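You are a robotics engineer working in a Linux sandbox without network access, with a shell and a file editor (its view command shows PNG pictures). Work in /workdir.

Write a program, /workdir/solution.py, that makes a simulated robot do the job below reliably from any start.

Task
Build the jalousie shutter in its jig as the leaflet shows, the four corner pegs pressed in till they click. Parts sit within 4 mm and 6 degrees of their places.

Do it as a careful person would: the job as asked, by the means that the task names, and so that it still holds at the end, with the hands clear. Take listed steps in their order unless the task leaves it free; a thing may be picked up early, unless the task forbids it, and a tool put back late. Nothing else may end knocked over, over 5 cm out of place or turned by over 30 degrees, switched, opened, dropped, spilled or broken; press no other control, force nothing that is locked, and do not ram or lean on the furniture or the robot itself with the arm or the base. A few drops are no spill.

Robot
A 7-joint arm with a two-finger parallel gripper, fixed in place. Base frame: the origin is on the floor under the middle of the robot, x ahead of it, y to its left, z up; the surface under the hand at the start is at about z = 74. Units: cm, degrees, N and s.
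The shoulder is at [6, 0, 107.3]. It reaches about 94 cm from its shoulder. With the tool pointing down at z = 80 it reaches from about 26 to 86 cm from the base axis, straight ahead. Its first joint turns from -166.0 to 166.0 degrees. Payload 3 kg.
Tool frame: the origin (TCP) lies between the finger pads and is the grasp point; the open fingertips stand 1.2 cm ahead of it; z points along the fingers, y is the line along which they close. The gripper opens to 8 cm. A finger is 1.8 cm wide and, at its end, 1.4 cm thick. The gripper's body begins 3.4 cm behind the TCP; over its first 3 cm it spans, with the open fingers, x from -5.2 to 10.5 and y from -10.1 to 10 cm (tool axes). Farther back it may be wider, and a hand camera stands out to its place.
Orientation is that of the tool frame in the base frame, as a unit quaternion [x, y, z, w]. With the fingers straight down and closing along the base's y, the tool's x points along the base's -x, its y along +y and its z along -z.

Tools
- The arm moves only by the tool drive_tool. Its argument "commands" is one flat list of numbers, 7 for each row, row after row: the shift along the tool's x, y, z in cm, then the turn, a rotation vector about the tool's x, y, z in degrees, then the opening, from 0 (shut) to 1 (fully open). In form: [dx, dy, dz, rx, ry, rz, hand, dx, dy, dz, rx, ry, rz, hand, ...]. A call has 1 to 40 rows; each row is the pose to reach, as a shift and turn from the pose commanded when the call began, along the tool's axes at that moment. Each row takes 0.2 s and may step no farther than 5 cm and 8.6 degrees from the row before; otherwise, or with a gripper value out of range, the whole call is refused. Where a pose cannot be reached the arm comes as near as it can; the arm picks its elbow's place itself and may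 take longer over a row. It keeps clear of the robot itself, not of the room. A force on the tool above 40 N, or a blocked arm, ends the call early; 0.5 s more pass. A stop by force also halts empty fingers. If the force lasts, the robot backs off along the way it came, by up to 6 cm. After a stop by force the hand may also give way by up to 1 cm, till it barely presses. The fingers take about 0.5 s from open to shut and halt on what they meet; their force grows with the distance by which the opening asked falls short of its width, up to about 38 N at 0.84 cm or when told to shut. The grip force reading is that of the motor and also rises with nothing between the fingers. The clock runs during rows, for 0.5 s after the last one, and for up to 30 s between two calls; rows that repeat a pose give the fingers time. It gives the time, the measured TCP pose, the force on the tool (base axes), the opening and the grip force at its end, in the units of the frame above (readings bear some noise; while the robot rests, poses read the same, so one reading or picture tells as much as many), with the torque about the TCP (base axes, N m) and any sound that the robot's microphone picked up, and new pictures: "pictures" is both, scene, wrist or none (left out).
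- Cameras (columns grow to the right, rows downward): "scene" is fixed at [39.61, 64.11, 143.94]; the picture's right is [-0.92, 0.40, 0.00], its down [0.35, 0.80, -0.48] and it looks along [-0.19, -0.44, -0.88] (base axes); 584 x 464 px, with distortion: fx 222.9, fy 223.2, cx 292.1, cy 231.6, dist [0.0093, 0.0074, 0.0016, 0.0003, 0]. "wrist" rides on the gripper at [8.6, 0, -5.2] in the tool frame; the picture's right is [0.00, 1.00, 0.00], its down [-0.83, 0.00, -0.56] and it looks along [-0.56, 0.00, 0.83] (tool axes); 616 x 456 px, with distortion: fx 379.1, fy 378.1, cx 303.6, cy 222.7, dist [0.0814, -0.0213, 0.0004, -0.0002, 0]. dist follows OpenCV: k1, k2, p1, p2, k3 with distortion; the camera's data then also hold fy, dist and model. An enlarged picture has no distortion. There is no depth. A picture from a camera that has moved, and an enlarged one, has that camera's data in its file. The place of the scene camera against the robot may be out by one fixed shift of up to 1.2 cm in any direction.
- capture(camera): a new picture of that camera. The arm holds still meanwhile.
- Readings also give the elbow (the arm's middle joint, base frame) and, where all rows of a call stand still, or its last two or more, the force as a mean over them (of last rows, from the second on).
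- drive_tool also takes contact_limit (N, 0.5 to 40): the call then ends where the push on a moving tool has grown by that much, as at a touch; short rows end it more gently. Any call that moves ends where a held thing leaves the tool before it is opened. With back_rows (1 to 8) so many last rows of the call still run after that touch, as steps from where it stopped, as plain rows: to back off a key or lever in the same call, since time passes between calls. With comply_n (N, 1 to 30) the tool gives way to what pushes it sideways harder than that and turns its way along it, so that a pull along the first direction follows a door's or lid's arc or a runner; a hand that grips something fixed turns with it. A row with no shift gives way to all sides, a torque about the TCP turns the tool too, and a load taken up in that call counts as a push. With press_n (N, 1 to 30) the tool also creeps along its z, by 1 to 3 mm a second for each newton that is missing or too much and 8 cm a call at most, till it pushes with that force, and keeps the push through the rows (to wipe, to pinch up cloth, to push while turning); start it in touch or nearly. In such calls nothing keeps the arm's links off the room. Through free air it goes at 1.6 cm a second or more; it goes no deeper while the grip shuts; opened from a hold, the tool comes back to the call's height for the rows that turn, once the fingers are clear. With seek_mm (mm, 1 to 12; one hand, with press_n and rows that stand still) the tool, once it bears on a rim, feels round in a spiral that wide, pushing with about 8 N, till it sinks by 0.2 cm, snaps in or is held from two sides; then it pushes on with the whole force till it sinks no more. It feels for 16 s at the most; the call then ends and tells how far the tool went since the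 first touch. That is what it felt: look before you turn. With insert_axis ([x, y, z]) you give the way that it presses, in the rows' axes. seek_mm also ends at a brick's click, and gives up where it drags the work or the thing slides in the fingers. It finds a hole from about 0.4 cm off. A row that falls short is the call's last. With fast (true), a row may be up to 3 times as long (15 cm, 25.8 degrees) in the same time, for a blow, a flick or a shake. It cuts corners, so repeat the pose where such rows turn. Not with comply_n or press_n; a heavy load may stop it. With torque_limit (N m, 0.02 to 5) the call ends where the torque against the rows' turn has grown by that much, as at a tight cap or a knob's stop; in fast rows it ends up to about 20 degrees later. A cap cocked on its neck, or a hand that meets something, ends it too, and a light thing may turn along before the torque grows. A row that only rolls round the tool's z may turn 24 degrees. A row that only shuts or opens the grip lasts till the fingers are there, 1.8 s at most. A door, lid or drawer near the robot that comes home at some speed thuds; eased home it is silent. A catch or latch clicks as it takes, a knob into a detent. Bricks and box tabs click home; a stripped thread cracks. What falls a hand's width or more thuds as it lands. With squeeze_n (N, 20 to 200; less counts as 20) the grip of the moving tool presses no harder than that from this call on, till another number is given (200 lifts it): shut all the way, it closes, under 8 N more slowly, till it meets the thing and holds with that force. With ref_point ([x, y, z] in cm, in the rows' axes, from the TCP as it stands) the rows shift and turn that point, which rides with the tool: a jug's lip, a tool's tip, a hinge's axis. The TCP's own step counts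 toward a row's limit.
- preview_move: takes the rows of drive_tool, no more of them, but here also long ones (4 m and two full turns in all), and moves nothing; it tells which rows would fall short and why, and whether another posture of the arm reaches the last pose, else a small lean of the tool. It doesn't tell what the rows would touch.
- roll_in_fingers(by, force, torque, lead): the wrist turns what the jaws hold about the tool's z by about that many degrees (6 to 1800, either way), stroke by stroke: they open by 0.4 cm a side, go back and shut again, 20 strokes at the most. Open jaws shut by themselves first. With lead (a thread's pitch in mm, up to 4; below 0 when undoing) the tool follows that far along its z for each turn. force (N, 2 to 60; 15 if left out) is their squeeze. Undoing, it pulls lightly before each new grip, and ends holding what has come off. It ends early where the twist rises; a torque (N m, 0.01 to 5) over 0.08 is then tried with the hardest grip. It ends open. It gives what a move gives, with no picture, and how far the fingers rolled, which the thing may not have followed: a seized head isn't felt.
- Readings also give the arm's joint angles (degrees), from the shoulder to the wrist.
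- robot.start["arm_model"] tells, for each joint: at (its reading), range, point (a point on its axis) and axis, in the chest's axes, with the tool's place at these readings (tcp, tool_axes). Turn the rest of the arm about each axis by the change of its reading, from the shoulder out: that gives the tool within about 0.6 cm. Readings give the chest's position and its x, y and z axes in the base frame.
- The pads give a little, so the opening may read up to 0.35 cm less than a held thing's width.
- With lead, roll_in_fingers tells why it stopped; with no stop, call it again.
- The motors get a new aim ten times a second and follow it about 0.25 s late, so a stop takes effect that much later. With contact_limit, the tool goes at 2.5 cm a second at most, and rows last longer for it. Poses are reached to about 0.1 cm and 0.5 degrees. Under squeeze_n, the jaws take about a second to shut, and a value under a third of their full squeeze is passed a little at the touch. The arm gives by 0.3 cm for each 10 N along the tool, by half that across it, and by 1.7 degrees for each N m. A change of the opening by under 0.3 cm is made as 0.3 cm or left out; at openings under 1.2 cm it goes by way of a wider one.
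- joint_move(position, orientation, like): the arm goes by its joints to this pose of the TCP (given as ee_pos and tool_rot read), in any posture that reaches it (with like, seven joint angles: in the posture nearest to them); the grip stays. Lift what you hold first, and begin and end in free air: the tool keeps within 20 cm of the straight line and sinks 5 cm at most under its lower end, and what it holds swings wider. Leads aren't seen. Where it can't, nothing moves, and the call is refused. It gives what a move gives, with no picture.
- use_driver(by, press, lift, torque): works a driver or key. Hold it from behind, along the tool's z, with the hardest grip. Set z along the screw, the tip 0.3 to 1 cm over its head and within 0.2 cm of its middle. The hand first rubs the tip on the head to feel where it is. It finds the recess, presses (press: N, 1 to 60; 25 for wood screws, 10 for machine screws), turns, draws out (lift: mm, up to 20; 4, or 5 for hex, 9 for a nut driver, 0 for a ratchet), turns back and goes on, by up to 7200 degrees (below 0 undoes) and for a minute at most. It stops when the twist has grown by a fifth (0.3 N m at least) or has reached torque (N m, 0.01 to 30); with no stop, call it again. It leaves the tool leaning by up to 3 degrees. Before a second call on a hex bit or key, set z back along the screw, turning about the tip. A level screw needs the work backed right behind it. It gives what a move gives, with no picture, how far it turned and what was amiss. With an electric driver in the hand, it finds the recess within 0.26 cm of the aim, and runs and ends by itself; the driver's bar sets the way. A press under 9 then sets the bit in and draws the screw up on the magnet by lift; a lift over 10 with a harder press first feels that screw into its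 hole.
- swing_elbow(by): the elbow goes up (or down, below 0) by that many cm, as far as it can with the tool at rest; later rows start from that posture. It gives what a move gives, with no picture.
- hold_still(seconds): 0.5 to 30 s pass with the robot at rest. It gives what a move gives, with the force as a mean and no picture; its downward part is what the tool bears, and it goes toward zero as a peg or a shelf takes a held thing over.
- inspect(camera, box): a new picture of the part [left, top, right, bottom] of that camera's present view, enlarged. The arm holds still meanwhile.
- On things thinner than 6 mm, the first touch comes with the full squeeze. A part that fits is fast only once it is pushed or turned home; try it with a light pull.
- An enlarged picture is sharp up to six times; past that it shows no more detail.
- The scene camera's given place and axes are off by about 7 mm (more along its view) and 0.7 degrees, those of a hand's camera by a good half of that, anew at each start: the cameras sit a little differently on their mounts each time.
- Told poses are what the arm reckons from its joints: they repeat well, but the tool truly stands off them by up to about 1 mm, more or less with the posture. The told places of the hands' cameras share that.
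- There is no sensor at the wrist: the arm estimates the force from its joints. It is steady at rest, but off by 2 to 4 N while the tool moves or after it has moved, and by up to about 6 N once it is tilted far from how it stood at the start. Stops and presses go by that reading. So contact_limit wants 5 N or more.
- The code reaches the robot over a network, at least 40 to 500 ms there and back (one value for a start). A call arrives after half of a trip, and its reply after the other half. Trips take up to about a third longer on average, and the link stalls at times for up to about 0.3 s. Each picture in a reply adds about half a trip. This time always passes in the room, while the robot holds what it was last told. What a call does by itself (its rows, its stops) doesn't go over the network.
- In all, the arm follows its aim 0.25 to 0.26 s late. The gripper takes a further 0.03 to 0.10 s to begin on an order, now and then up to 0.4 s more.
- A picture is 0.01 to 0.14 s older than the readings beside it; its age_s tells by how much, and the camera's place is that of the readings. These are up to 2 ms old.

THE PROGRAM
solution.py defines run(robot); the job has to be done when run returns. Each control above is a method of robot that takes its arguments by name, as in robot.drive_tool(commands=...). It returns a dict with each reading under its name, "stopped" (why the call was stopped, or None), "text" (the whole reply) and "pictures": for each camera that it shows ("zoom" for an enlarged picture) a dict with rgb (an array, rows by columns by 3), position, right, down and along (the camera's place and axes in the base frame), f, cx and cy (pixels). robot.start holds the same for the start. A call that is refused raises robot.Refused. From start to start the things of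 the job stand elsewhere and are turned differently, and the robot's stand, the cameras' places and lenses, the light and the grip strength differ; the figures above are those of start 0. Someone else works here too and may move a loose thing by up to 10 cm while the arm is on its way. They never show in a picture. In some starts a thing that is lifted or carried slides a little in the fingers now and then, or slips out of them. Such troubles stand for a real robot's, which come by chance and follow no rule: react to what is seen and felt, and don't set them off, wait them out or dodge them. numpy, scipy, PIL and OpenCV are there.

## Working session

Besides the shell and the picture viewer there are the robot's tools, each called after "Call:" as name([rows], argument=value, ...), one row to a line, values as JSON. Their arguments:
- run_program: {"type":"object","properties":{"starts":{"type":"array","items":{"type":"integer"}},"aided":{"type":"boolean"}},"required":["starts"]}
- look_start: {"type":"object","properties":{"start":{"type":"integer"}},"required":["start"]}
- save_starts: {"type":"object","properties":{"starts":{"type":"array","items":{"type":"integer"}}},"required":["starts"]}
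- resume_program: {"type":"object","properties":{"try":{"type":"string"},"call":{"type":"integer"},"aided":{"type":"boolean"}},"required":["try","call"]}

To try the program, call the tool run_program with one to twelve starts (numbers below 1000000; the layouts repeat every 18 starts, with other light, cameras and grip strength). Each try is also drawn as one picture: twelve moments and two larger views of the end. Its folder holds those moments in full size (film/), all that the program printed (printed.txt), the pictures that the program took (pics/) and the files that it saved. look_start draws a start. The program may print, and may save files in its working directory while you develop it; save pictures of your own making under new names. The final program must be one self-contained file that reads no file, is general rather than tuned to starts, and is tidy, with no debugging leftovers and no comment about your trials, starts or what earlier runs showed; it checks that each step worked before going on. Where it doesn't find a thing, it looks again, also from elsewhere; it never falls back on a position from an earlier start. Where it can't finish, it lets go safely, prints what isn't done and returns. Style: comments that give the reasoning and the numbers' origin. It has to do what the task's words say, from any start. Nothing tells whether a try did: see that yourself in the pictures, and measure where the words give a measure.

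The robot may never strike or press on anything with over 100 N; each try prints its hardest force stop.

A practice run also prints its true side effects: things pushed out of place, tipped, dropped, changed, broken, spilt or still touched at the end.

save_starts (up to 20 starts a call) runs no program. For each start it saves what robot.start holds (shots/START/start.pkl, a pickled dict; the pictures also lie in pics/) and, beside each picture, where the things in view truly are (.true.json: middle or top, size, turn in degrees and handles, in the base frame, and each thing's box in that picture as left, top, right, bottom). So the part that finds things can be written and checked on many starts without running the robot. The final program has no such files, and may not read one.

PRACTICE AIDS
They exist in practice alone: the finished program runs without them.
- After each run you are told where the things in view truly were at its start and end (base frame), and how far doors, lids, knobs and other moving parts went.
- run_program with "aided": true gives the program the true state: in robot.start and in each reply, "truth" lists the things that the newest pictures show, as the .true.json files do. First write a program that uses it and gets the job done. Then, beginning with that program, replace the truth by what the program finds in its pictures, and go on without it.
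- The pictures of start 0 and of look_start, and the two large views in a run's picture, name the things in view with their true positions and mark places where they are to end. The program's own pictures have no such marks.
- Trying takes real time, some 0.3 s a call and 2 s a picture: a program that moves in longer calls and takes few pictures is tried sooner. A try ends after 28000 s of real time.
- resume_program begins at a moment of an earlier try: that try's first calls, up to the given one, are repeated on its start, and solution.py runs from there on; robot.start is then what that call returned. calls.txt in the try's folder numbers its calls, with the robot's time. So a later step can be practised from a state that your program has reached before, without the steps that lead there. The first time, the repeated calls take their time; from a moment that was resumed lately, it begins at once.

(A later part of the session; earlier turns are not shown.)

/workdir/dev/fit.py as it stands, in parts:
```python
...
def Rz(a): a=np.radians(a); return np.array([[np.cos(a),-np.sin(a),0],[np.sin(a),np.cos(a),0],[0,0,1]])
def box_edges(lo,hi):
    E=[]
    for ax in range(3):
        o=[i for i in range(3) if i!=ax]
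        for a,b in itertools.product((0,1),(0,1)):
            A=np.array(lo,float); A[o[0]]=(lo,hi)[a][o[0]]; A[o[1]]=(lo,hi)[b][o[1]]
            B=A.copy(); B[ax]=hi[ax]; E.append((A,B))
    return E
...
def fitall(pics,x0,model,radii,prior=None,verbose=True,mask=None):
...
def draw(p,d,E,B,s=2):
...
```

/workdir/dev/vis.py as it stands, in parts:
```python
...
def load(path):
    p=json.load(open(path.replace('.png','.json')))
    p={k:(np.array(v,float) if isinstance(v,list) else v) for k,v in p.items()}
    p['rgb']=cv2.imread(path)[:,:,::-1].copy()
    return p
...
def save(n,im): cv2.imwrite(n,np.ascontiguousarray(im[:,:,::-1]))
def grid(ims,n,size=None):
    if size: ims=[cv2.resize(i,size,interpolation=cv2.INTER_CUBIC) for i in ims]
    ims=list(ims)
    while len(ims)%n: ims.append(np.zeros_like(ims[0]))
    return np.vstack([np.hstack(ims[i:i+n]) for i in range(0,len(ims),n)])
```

View /workdir/v/a.png

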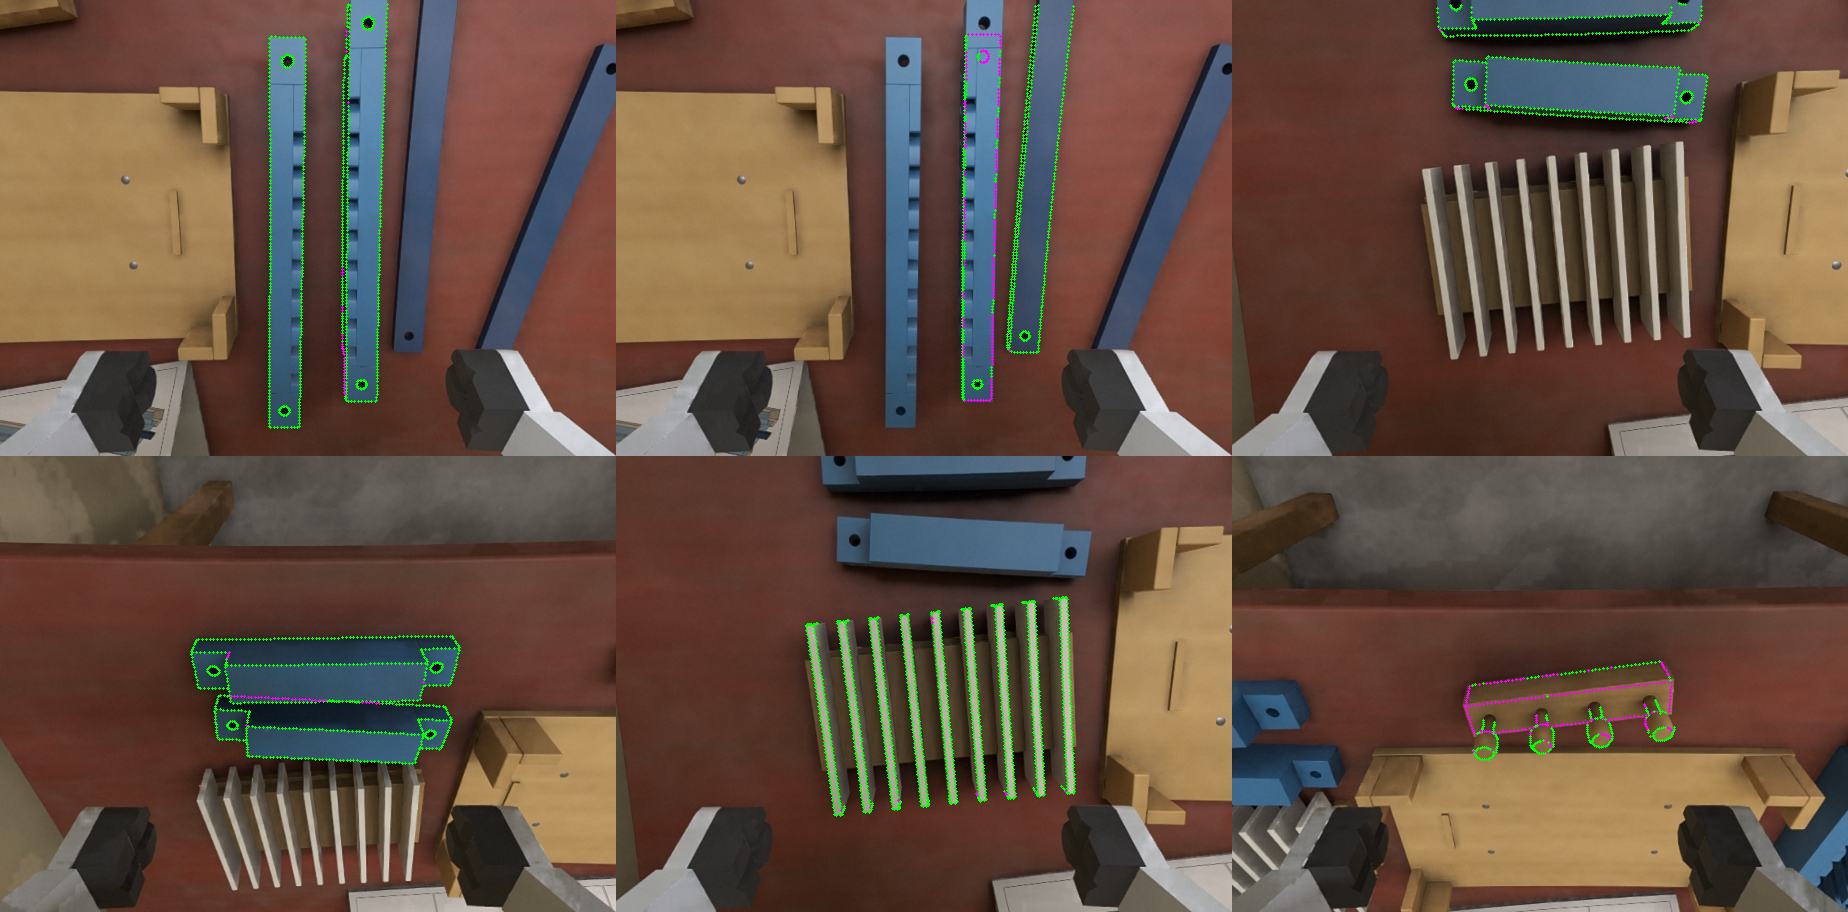

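```bash
cd /workdir; cat > dev/m7.py <<'E'
from fit import *
he=np.load('dev/m2.npy')[:6]
names=['004_start4/pics/'+n for n in ['024_wrist','025_zoom','010_wrist','011_wrist','029_wrist','030_zoom','032_zoom','033_wrist','035_zoom','003_zoom']]+['005_start4/pics/'+n for n in ['002_wrist','003_zoom','004_wrist','006_zoom','007_wrist','008_zoom']]
pics=[load('runs/'+n+'.png') for n in names]
P=dict(bx=50.15,by=8.4,byaw=98.6,bl=7.6,bw=1.6,bh=2.6,rx=70.15,ry=-23.1,ryaw=5.6,l1=5.0,w1=11.5,h1=0.8,l2=4.5,w2=11.0,h2=2.2)
keys=list(P)
def model(x):
    p=dict(zip(keys,x)); E=[];B=[]
    for (a,b,c),bx in (((p['bx'],p['by'],p['byaw']),[((-p['bl'],-p['bw'],0),(p['bl'],p['bw'],p['bh']))]),
        ((p['rx'],p['ry'],p['ryaw']),[((-p['l1'],-p['w1'],0),(p['l1'],p['w1'],p['h1'])),((-p['l2'],-p['w2'],p['h1']),(p['l2'],p['w2'],p['h2']))]+[((-7.9,2.4*i-0.3,0.8),(7.9,2.4*i+0.3,4.6)) for i in range(-4,5)])):
        R=Rz(c); t=np.array([a,b,74.]); e=[]
        for q in bx: e+=box_edges(*q)
        E.append(np.array(e)@R.T+t); B+=[(R,t,lo,hi) for lo,hi in bx]
    return np.concatenate(E),B,[he]*len(pics)
x=fitall(pics,list(P.values()),model,[12,10,8,6,4,3,2],verbose=False)
print({k:round(float(v),2) for k,v in zip(keys,x)})
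E,B,ds=model(x)
save('v/a.png',grid([draw(pics[i],ds[i],E,B,1.5) for i in (13,8)],2,(924,684)))
E
python3 dev/m7.py
```

```text
{'bx': 50.1, 'by': 8.42, 'byaw': 98.6, 'bl': 7.67, 'bw': 1.69, 'bh': 2.65, 'rx': 70.17, 'ry': -23.0, 'ryaw': 5.63, 'l1': 5.02, 'w1': 11.11, 'h1': 1.83, 'l2': 5.0, 'w2': 11.11, 'h2': 1.87}
```

View /workdir/v/a.png

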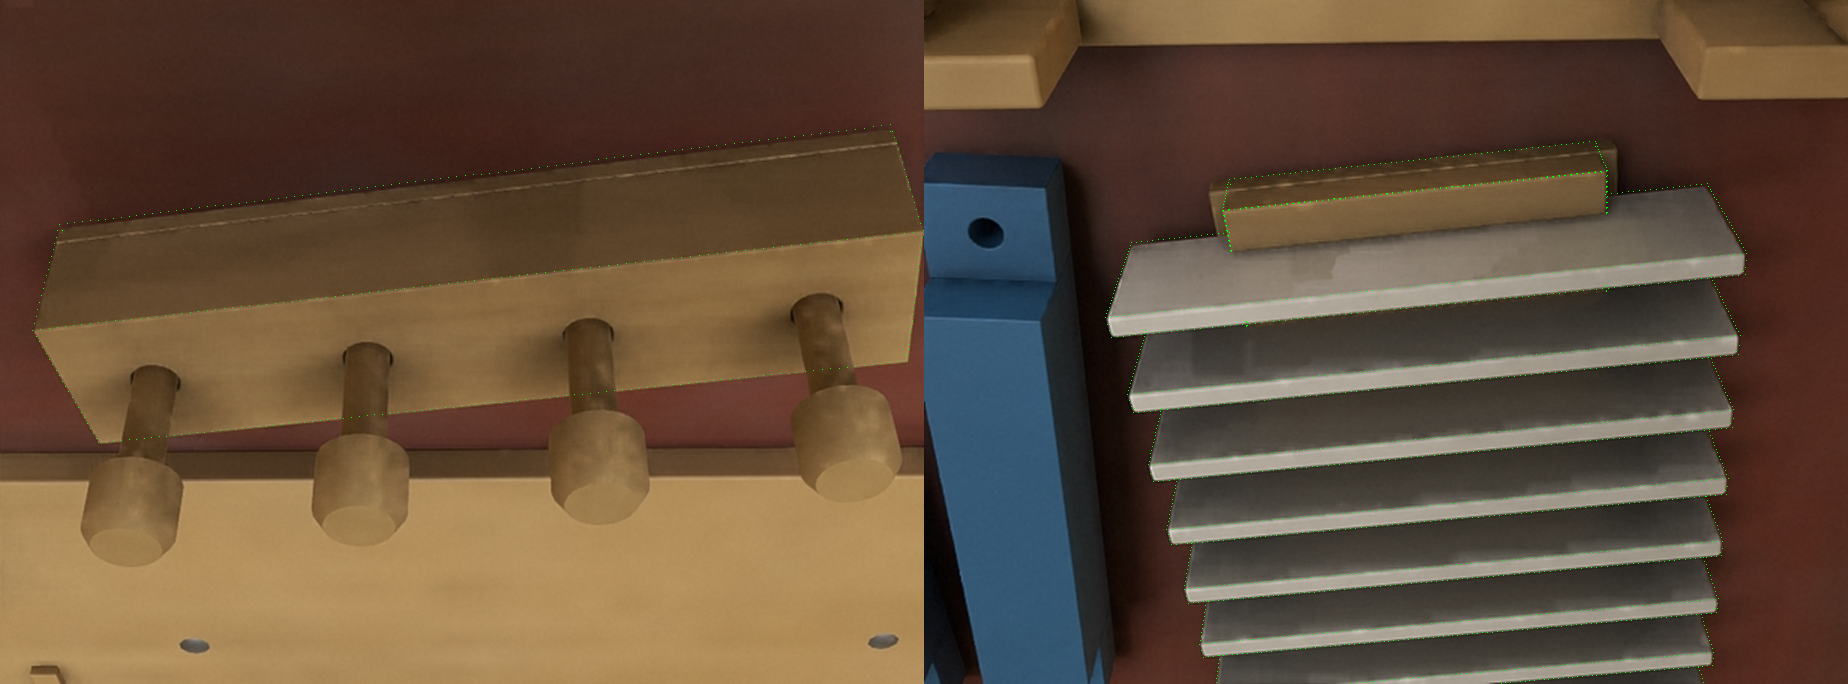

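```bash
cd /workdir; ls -la . src dev runs; cat src/a_shapes.py
```

```text
.:
total 44
drwxr-xr-x  9 agent agent 4096 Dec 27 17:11 .
drwxr-xr-x 22 root  root  4096 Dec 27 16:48 ..
drwxr-xr-x  2 agent agent 4096 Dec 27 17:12 dev
drwxr-xr-x  2 agent agent 4096 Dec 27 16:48 pics
drwxr-xr-x  6 agent agent 4096 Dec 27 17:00 runs
drwxr-xr-x 20 agent agent 4096 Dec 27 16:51 shots
-rw-r--r--  1 agent agent 2967 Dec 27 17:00 solution.py
drwxr-xr-x  2 agent agent 4096 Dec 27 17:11 src
drwxr-xr-x  3 agent agent 4096 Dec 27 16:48 start0
drwxr-xr-x  2 agent agent 4096 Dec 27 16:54 v

dev:
total 64
drwxr-xr-x 2 agent agent 4096 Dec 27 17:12 .
drwxr-xr-x 9 agent agent 4096 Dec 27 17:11 ..
-rw-r--r-- 1 agent agent 4676 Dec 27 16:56 fit.py
-rw-r--r-- 1 agent agent  791 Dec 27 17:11 lib.py
-rw-r--r-- 1 agent agent  700 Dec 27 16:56 m1.py
-rw-r--r-- 1 agent agent 1144 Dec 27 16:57 m2.npy
-rw-r--r-- 1 agent agent 3453 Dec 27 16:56 m2.py
-rw-r--r-- 1 agent agent 1194 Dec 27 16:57 m3.py
-rw-r--r-- 1 agent agent 1467 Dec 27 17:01 m4.py
-rw-r--r-- 1 agent agent 1010 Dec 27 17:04 m5.py
-rw-r--r-- 1 agent agent 1299 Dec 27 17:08 m6.py
-rw-r--r-- 1 agent agent 1275 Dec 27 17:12 m7.py
-rw-r--r-- 1 agent agent 1786 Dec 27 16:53 mot0.py
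-rw-r--r-- 1 agent agent  934 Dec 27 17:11 t1.py
-rw-r--r-- 1 agent agent 1680 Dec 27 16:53 vis.py

runs:
total 24
drwxr-xr-x 6 agent agent 4096 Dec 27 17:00 .
drwxr-xr-x 9 agent agent 4096 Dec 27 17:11 ..
drwxr-xr-x 3 agent agent 4096 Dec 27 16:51 002_start1
drwxr-xr-x 4 agent agent 4096 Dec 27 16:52 003_start4
drwxr-xr-x 4 agent agent 4096 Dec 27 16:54 004_start4
drwxr-xr-x 4 agent agent 4096 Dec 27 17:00 005_start4

src:
total 36
drwxr-xr-x 2 agent agent  4096 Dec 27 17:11 .
drwxr-xr-x 9 agent agent  4096 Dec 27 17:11 ..
-rw-r--r-- 1 agent agent 10698 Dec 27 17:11 a_shapes.py
-rw-r--r-- 1 agent agent 16046 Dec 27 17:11 b_vision.py
"""Builds the jalousie shutter: rails, stiles, slats, cover strips, corner pegs.

Everything is found by laying wire models of the parts over the hand camera's pictures. The jig
leaves about 1 mm of play, so the camera's mount is calibrated on the jig first, and before each
placing the held part and the jig are measured in one and the same picture.

Units are cm, degrees and N. Poses are 4 x 4 matrices. The jig's frame has its origin in the middle
of the plate's top, x along the long side to the robot's right and y away from the robot. A part's
frame has its origin in the part's middle, x along it and z up.
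"""
import itertools

import cv2
import numpy as np
from numpy.linalg import inv, norm
from scipy.spatial.transform import Rotation


# ---------------------------------------------------------------------------------------------
# Poses
# ---------------------------------------------------------------------------------------------

def shift(x=0.0, y=0.0, z=0.0):
    pose = np.eye(4)
    pose[:3, 3] = x, y, z
    return pose


def turn(x=0.0, y=0.0, z=0.0):
    pose = np.eye(4)
    pose[:3, :3] = Rotation.from_rotvec([x, y, z], degrees=True).as_matrix()
    return pose


def from_six(six):
    return shift(*six[:3]) @ turn(*six[3:])


def offset(origin, pose):
    """Shift and rotation vector that lead from origin to pose, along origin's axes."""
    step = inv(origin) @ pose
    return np.r_[step[:3, 3], Rotation.from_matrix(step[:3, :3]).as_rotvec(degrees=True)]


def apply(pose, points):
    return np.asarray(points, float) @ pose[:3, :3].T + pose[:3, 3]


def bearing(vector):
    return np.degrees(np.arctan2(vector[1], vector[0]))


def wrap(angle, low=-180.0):
    return (angle - low) % 360 + low


def raised(pose, by):
    return shift(z=by) @ pose


def at_height(pose, z):
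    return raised(pose, z - pose[2, 3])


def box_distance(points, boxes):
    """Distance of each point from the nearest of the boxes [[low, high], ...]; below 0 inside."""
    beyond = np.maximum(boxes[:, 0] - points[:, None], points[:, None] - boxes[:, 1])
    return (norm(np.maximum(beyond, 0), axis=2) + np.minimum(beyond.max(2), 0)).min(1)


def behind(points, eye, boxes, margin):
    """Which points the boxes, grown by margin, hide from the eye."""
    ray = (eye - points)[:, None] + 1e-9
    near = (boxes[:, 0] - margin - points[:, None]) / ray
    far = (boxes[:, 1] + margin - points[:, None]) / ray
    enter, leave = np.minimum(near, far).max(2), np.maximum(near, far).min(2)
    return ((leave > np.maximum(enter, 0)) & (enter < 1)).any(1)


# ---------------------------------------------------------------------------------------------
# The kit. Its measures were taken from close pictures of the parts.
# ---------------------------------------------------------------------------------------------

PLATE = 1.0                      # thickness of the jig's plate
FRAME = 3.8                      # height of rails and stiles; their half laps are half of it
POST = 4.2                       # the corner posts stand 0.4 over the frame and hold the strips too
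HOLE_X, HOLE_Y = 15.3, 8.6       # peg holes, which are also the middle lines of rails and stiles
HOLE_RADIUS = 0.45
SLOT_LEAN = 40.0                 # the leaflet shows the slats leaning to the right, to +x
SLOT_WIDTH = 0.68
SLOTS = -10.8 + 2.7 * np.arange(9)       # x of each slot's middle line at the height SLOT_LEVEL
SLOT_LEVEL = 2.05                        # there a seated slat has its middle
RACK_PITCH, PEG_PITCH = 2.4, 4.0
X, Y, Z = np.eye(3)


def box(x, y, z):
    return np.sort(np.array([x, y, z], float).T, axis=0)


def centred(size):
    return np.array([-np.array(size) / 2, np.array(size) / 2])


def line(start, end, normal, other=None, smooth=False, step=0.3):
    """Samples of an edge, as rows of point, tangent, the normals of its two faces and a flag.

    A smooth edge is a facet's border on a round thing: it only shows as the outline.
    """
    start, end = np.array(start, float), np.array(end, float)
    length = norm(end - start)
    count = max(1, round(length / step))
    points = start + (np.arange(count)[:, None] + 0.5) / count * (end - start)
    rest = np.r_[(end - start) / length, normal, normal if other is None else other, smooth]
    return np.hstack([points, np.tile(rest, (count, 1))])


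def box_edges(boxes, rounding=0.0):
    """The convex edges of the solid that the boxes make up; rounded ones seem to lie a bit inward."""
    rows = []
    for (low, high), axis, a, b in itertools.product(boxes, range(3), (-1, 1), (-1, 1)):
        along, first, second = np.roll(np.eye(3), -axis, axis=0)
        first, second = a * first, b * second
        middle, half = (low + high) / 2, (high - low) / 2
        corner = middle + (first + second) * half
        edge = line(corner - along * half, corner + along * half, first, second)
        for side in (first - second, second - first):
            edge = edge[box_distance(edge[:, :3] + 0.01 * side, boxes) > 0]
        edge[:, :3] -= rounding * (first + second)
        rows.append(edge)
    return np.vstack(rows)


def ring(centre, radius, face, flank=None, smooth=False, count=20):
    """A level circle between two faces whose normals are given as (outward, upward)."""
    rows = []
    for angle in np.arange(count) * 2 * np.pi / count:
        out = np.cos(angle) * X + np.sin(angle) * Y
        normals = [n[0] * out + n[1] * Z for n in (face, flank or face)]
        rows.append(np.r_[centre + radius * out, np.cross(Z, out), *normals, smooth])
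    return np.array(rows)


def cylinder(radius, low, high, count=36):
    rows = []
    for angle in np.arange(count) * 2 * np.pi / count:
        before, out, after = (np.cos(a) * X + np.sin(a) * Y
                              for a in angle + np.array([-1, 0, 1]) * np.pi / count)
        rows.append(line(radius * out + low * Z, radius * out + high * Z, before, after, True, 0.2))
    return np.vstack(rows)


def holes(x, low, high):
    return np.vstack([ring(np.array([end * x, 0, z]), HOLE_RADIUS, (0, up))
                      for end in (-1, 1) for z, up in ((low, -1), (high, 1))])


class Shape:
    """A wire model: edge samples, boxes for what it hides or blocks, points that show its colour."""

    def __init__(self, name, colour, boxes, edges, core):
        self.name, self.colour = name, colour
        self.boxes, self.edges, self.core = np.array(boxes), edges, np.array(core, float)
        self.size = self.boxes[:, 1].max(0) - self.boxes[:, 0].min(0)


def along_x(half, y=(0.0,), z=0.0):
    return [(x, across, z) for x in np.linspace(-half, half, 9) for across in y]


def rail_shape():
    boxes = np.array([box((-10, 10), (-1.7, 1.7), (-1.9, 0)), box((-7.15, 7.15), (-1.7, 1.7), (0, 1.9))])
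    edges = np.vstack([box_edges(boxes), holes(HOLE_Y, -1.9, 0)])
    return Shape('rail', 'blue', boxes, edges, along_x(7.0, (-1.0, 1.0), -0.5))


def stile_shape(side):
    """A stile whose slots open to side * y and lean to +x; side 0 leaves the slots out."""
    boxes = np.array([box((-17, 17), (-1.4, 1.4), (0, 1.9)), box((-13.57, 13.57), (-1.4, 1.4), (-1.9, 0))])
    edges = np.vstack([box_edges(boxes), holes(HOLE_X, 0, 1.9)])
    if side:
        # A slot is 0.9 deep. Its mouth runs from 0.75 to 2.0 past the slot's middle, and the
        # overhanging lip stands at 0.88, 0.1 under the top.
        mouth = ((edges[:, None, 0] - SLOTS > 0.7) & (edges[:, None, 0] - SLOTS < 2.05)).any(1)
        edges = edges[~(mouth & (side * edges[:, 1] > 1.3) & (edges[:, 2] > 1.8))]
        lips = [line((x + 0.88, side * 0.6, 1.8), (x + 0.88, side * 1.3, 1.8), Z, step=0.1) for x in SLOTS]
        backs = [line((x + 0.95, side * 0.5, 1.9), (x + 1.65, side * 0.5, 1.9), Z) for x in SLOTS]
        edges = np.vstack([edges, *lips, *backs])
    return Shape('stile', 'blue', boxes, edges, along_x(14.0, (-0.6, 0.6), 1.2))


def strip_shape():
    boxes = np.array([centred((34, 2.8, 1.0))])
    edges = np.vstack([box_edges(boxes), holes(HOLE_X, -0.5, 0.5)])
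    return Shape('cover strip', 'blue', boxes, edges, along_x(14.0, (-0.6, 0.6)))


def slat_shape():
    boxes = np.array([centred((15.8, 0.6, 3.8))])
    return Shape('slat', 'white', boxes, box_edges(boxes, 0.015), along_x(7.0, z=1.2))


def peg_shape():
    # The shank is 0.8 by 4.4, the head 1.6 by 1.4, chamfered to 1.2 at its top.
    boxes = [box((-0.35, 0.35), (-0.35, 0.35), (-2.9, 1.5)), box((-0.7, 0.7), (-0.7, 0.7), (1.5, 2.9))]
    edges = np.vstack([cylinder(0.8, 1.55, 2.55), cylinder(0.4, -2.5, 1.5),
                       ring(2.9 * Z, 0.6, (0, 1), (0.83, 0.55), count=28),
                       ring(2.6 * Z, 0.8, (0.83, 0.55), (1, 0), True, count=28),
                       ring(1.5 * Z, 0.8, (1, 0), (0, -1), count=28)])
    return Shape('peg', 'wood', boxes, edges, [(0, 0, z) for z in (-2, -1, 0, 1, 1.7, 2.1, 2.5)])


def jig_shape():
    boxes = [box((-18.4, 18.4), (-11.4, 11.4), (-PLATE, 0))]
    for end in (-1, 1):
        boxes.append(box((end * 12.9, end * 13.5), (-3, 3), (0, 0.3)))
        for side in (-1, 1):
            boxes.append(box((end * 17.1, end * 18.3), (side * 7.1, side * 11.3), (0, POST)))
            boxes.append(box((end * 14.1, end * 17.1), (side * 10.1, side * 11.3), (0, POST)))
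    boxes = np.array(boxes)
    return Shape('jig', 'wood', boxes, box_edges(boxes, 0.025), along_x(16.0, (-9.0, 0.0, 9.0)))


RAIL, STRIP, SLAT, PEG, JIG = rail_shape(), strip_shape(), slat_shape(), peg_shape(), jig_shape()
STILES = {side: stile_shape(side) for side in (-1, 0, 1)}
# The holders, with their origins on the table. Slats stand on the rack's floor, 0.8 up, between
# teeth; pegs stand 0.4 up in their block.
RACK_BOXES = np.array([box((-5, 5), (-11.3, 11.3), (0, 2.2))])
BLOCK_BOXES = np.array([box((-7.5, 7.5), (-1.5, 1.5), (0, 2.6))])
RACK_SEATS = [shift(0, RACK_PITCH * (i - 4), 0.8 + 1.9) for i in range(9)]
BLOCK_SEATS = [shift(PEG_PITCH * (i - 1.5), 0, 0.4 + 2.9) for i in range(4)]


def holder_shape(name, boxes, part, seats):
    """A holder with parts in these seats. The rack shows by its slats, the block by itself too."""
    edges = [part.edges + np.r_[seat[:3, 3], np.zeros(10)] for seat in seats]
    solids = np.vstack([boxes] + [part.boxes + seat[:3, 3] for seat in seats])
    edges = np.vstack(edges)
    if part is SLAT:
        edges, core = edges[edges[:, 2] > 3.0], np.vstack([apply(s, part.core[::2]) for s in seats])
    else:
        edges, core = np.vstack([edges[edges[:, 2] > 2.7], box_edges(boxes)]), along_x(6.8, (-0.8, 0.8), 2)
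    return Shape(name, part.colour, solids, edges, core)


class Thing:
    def __init__(self, shape, pose):
        self.shape, self.pose = shape, pose
```

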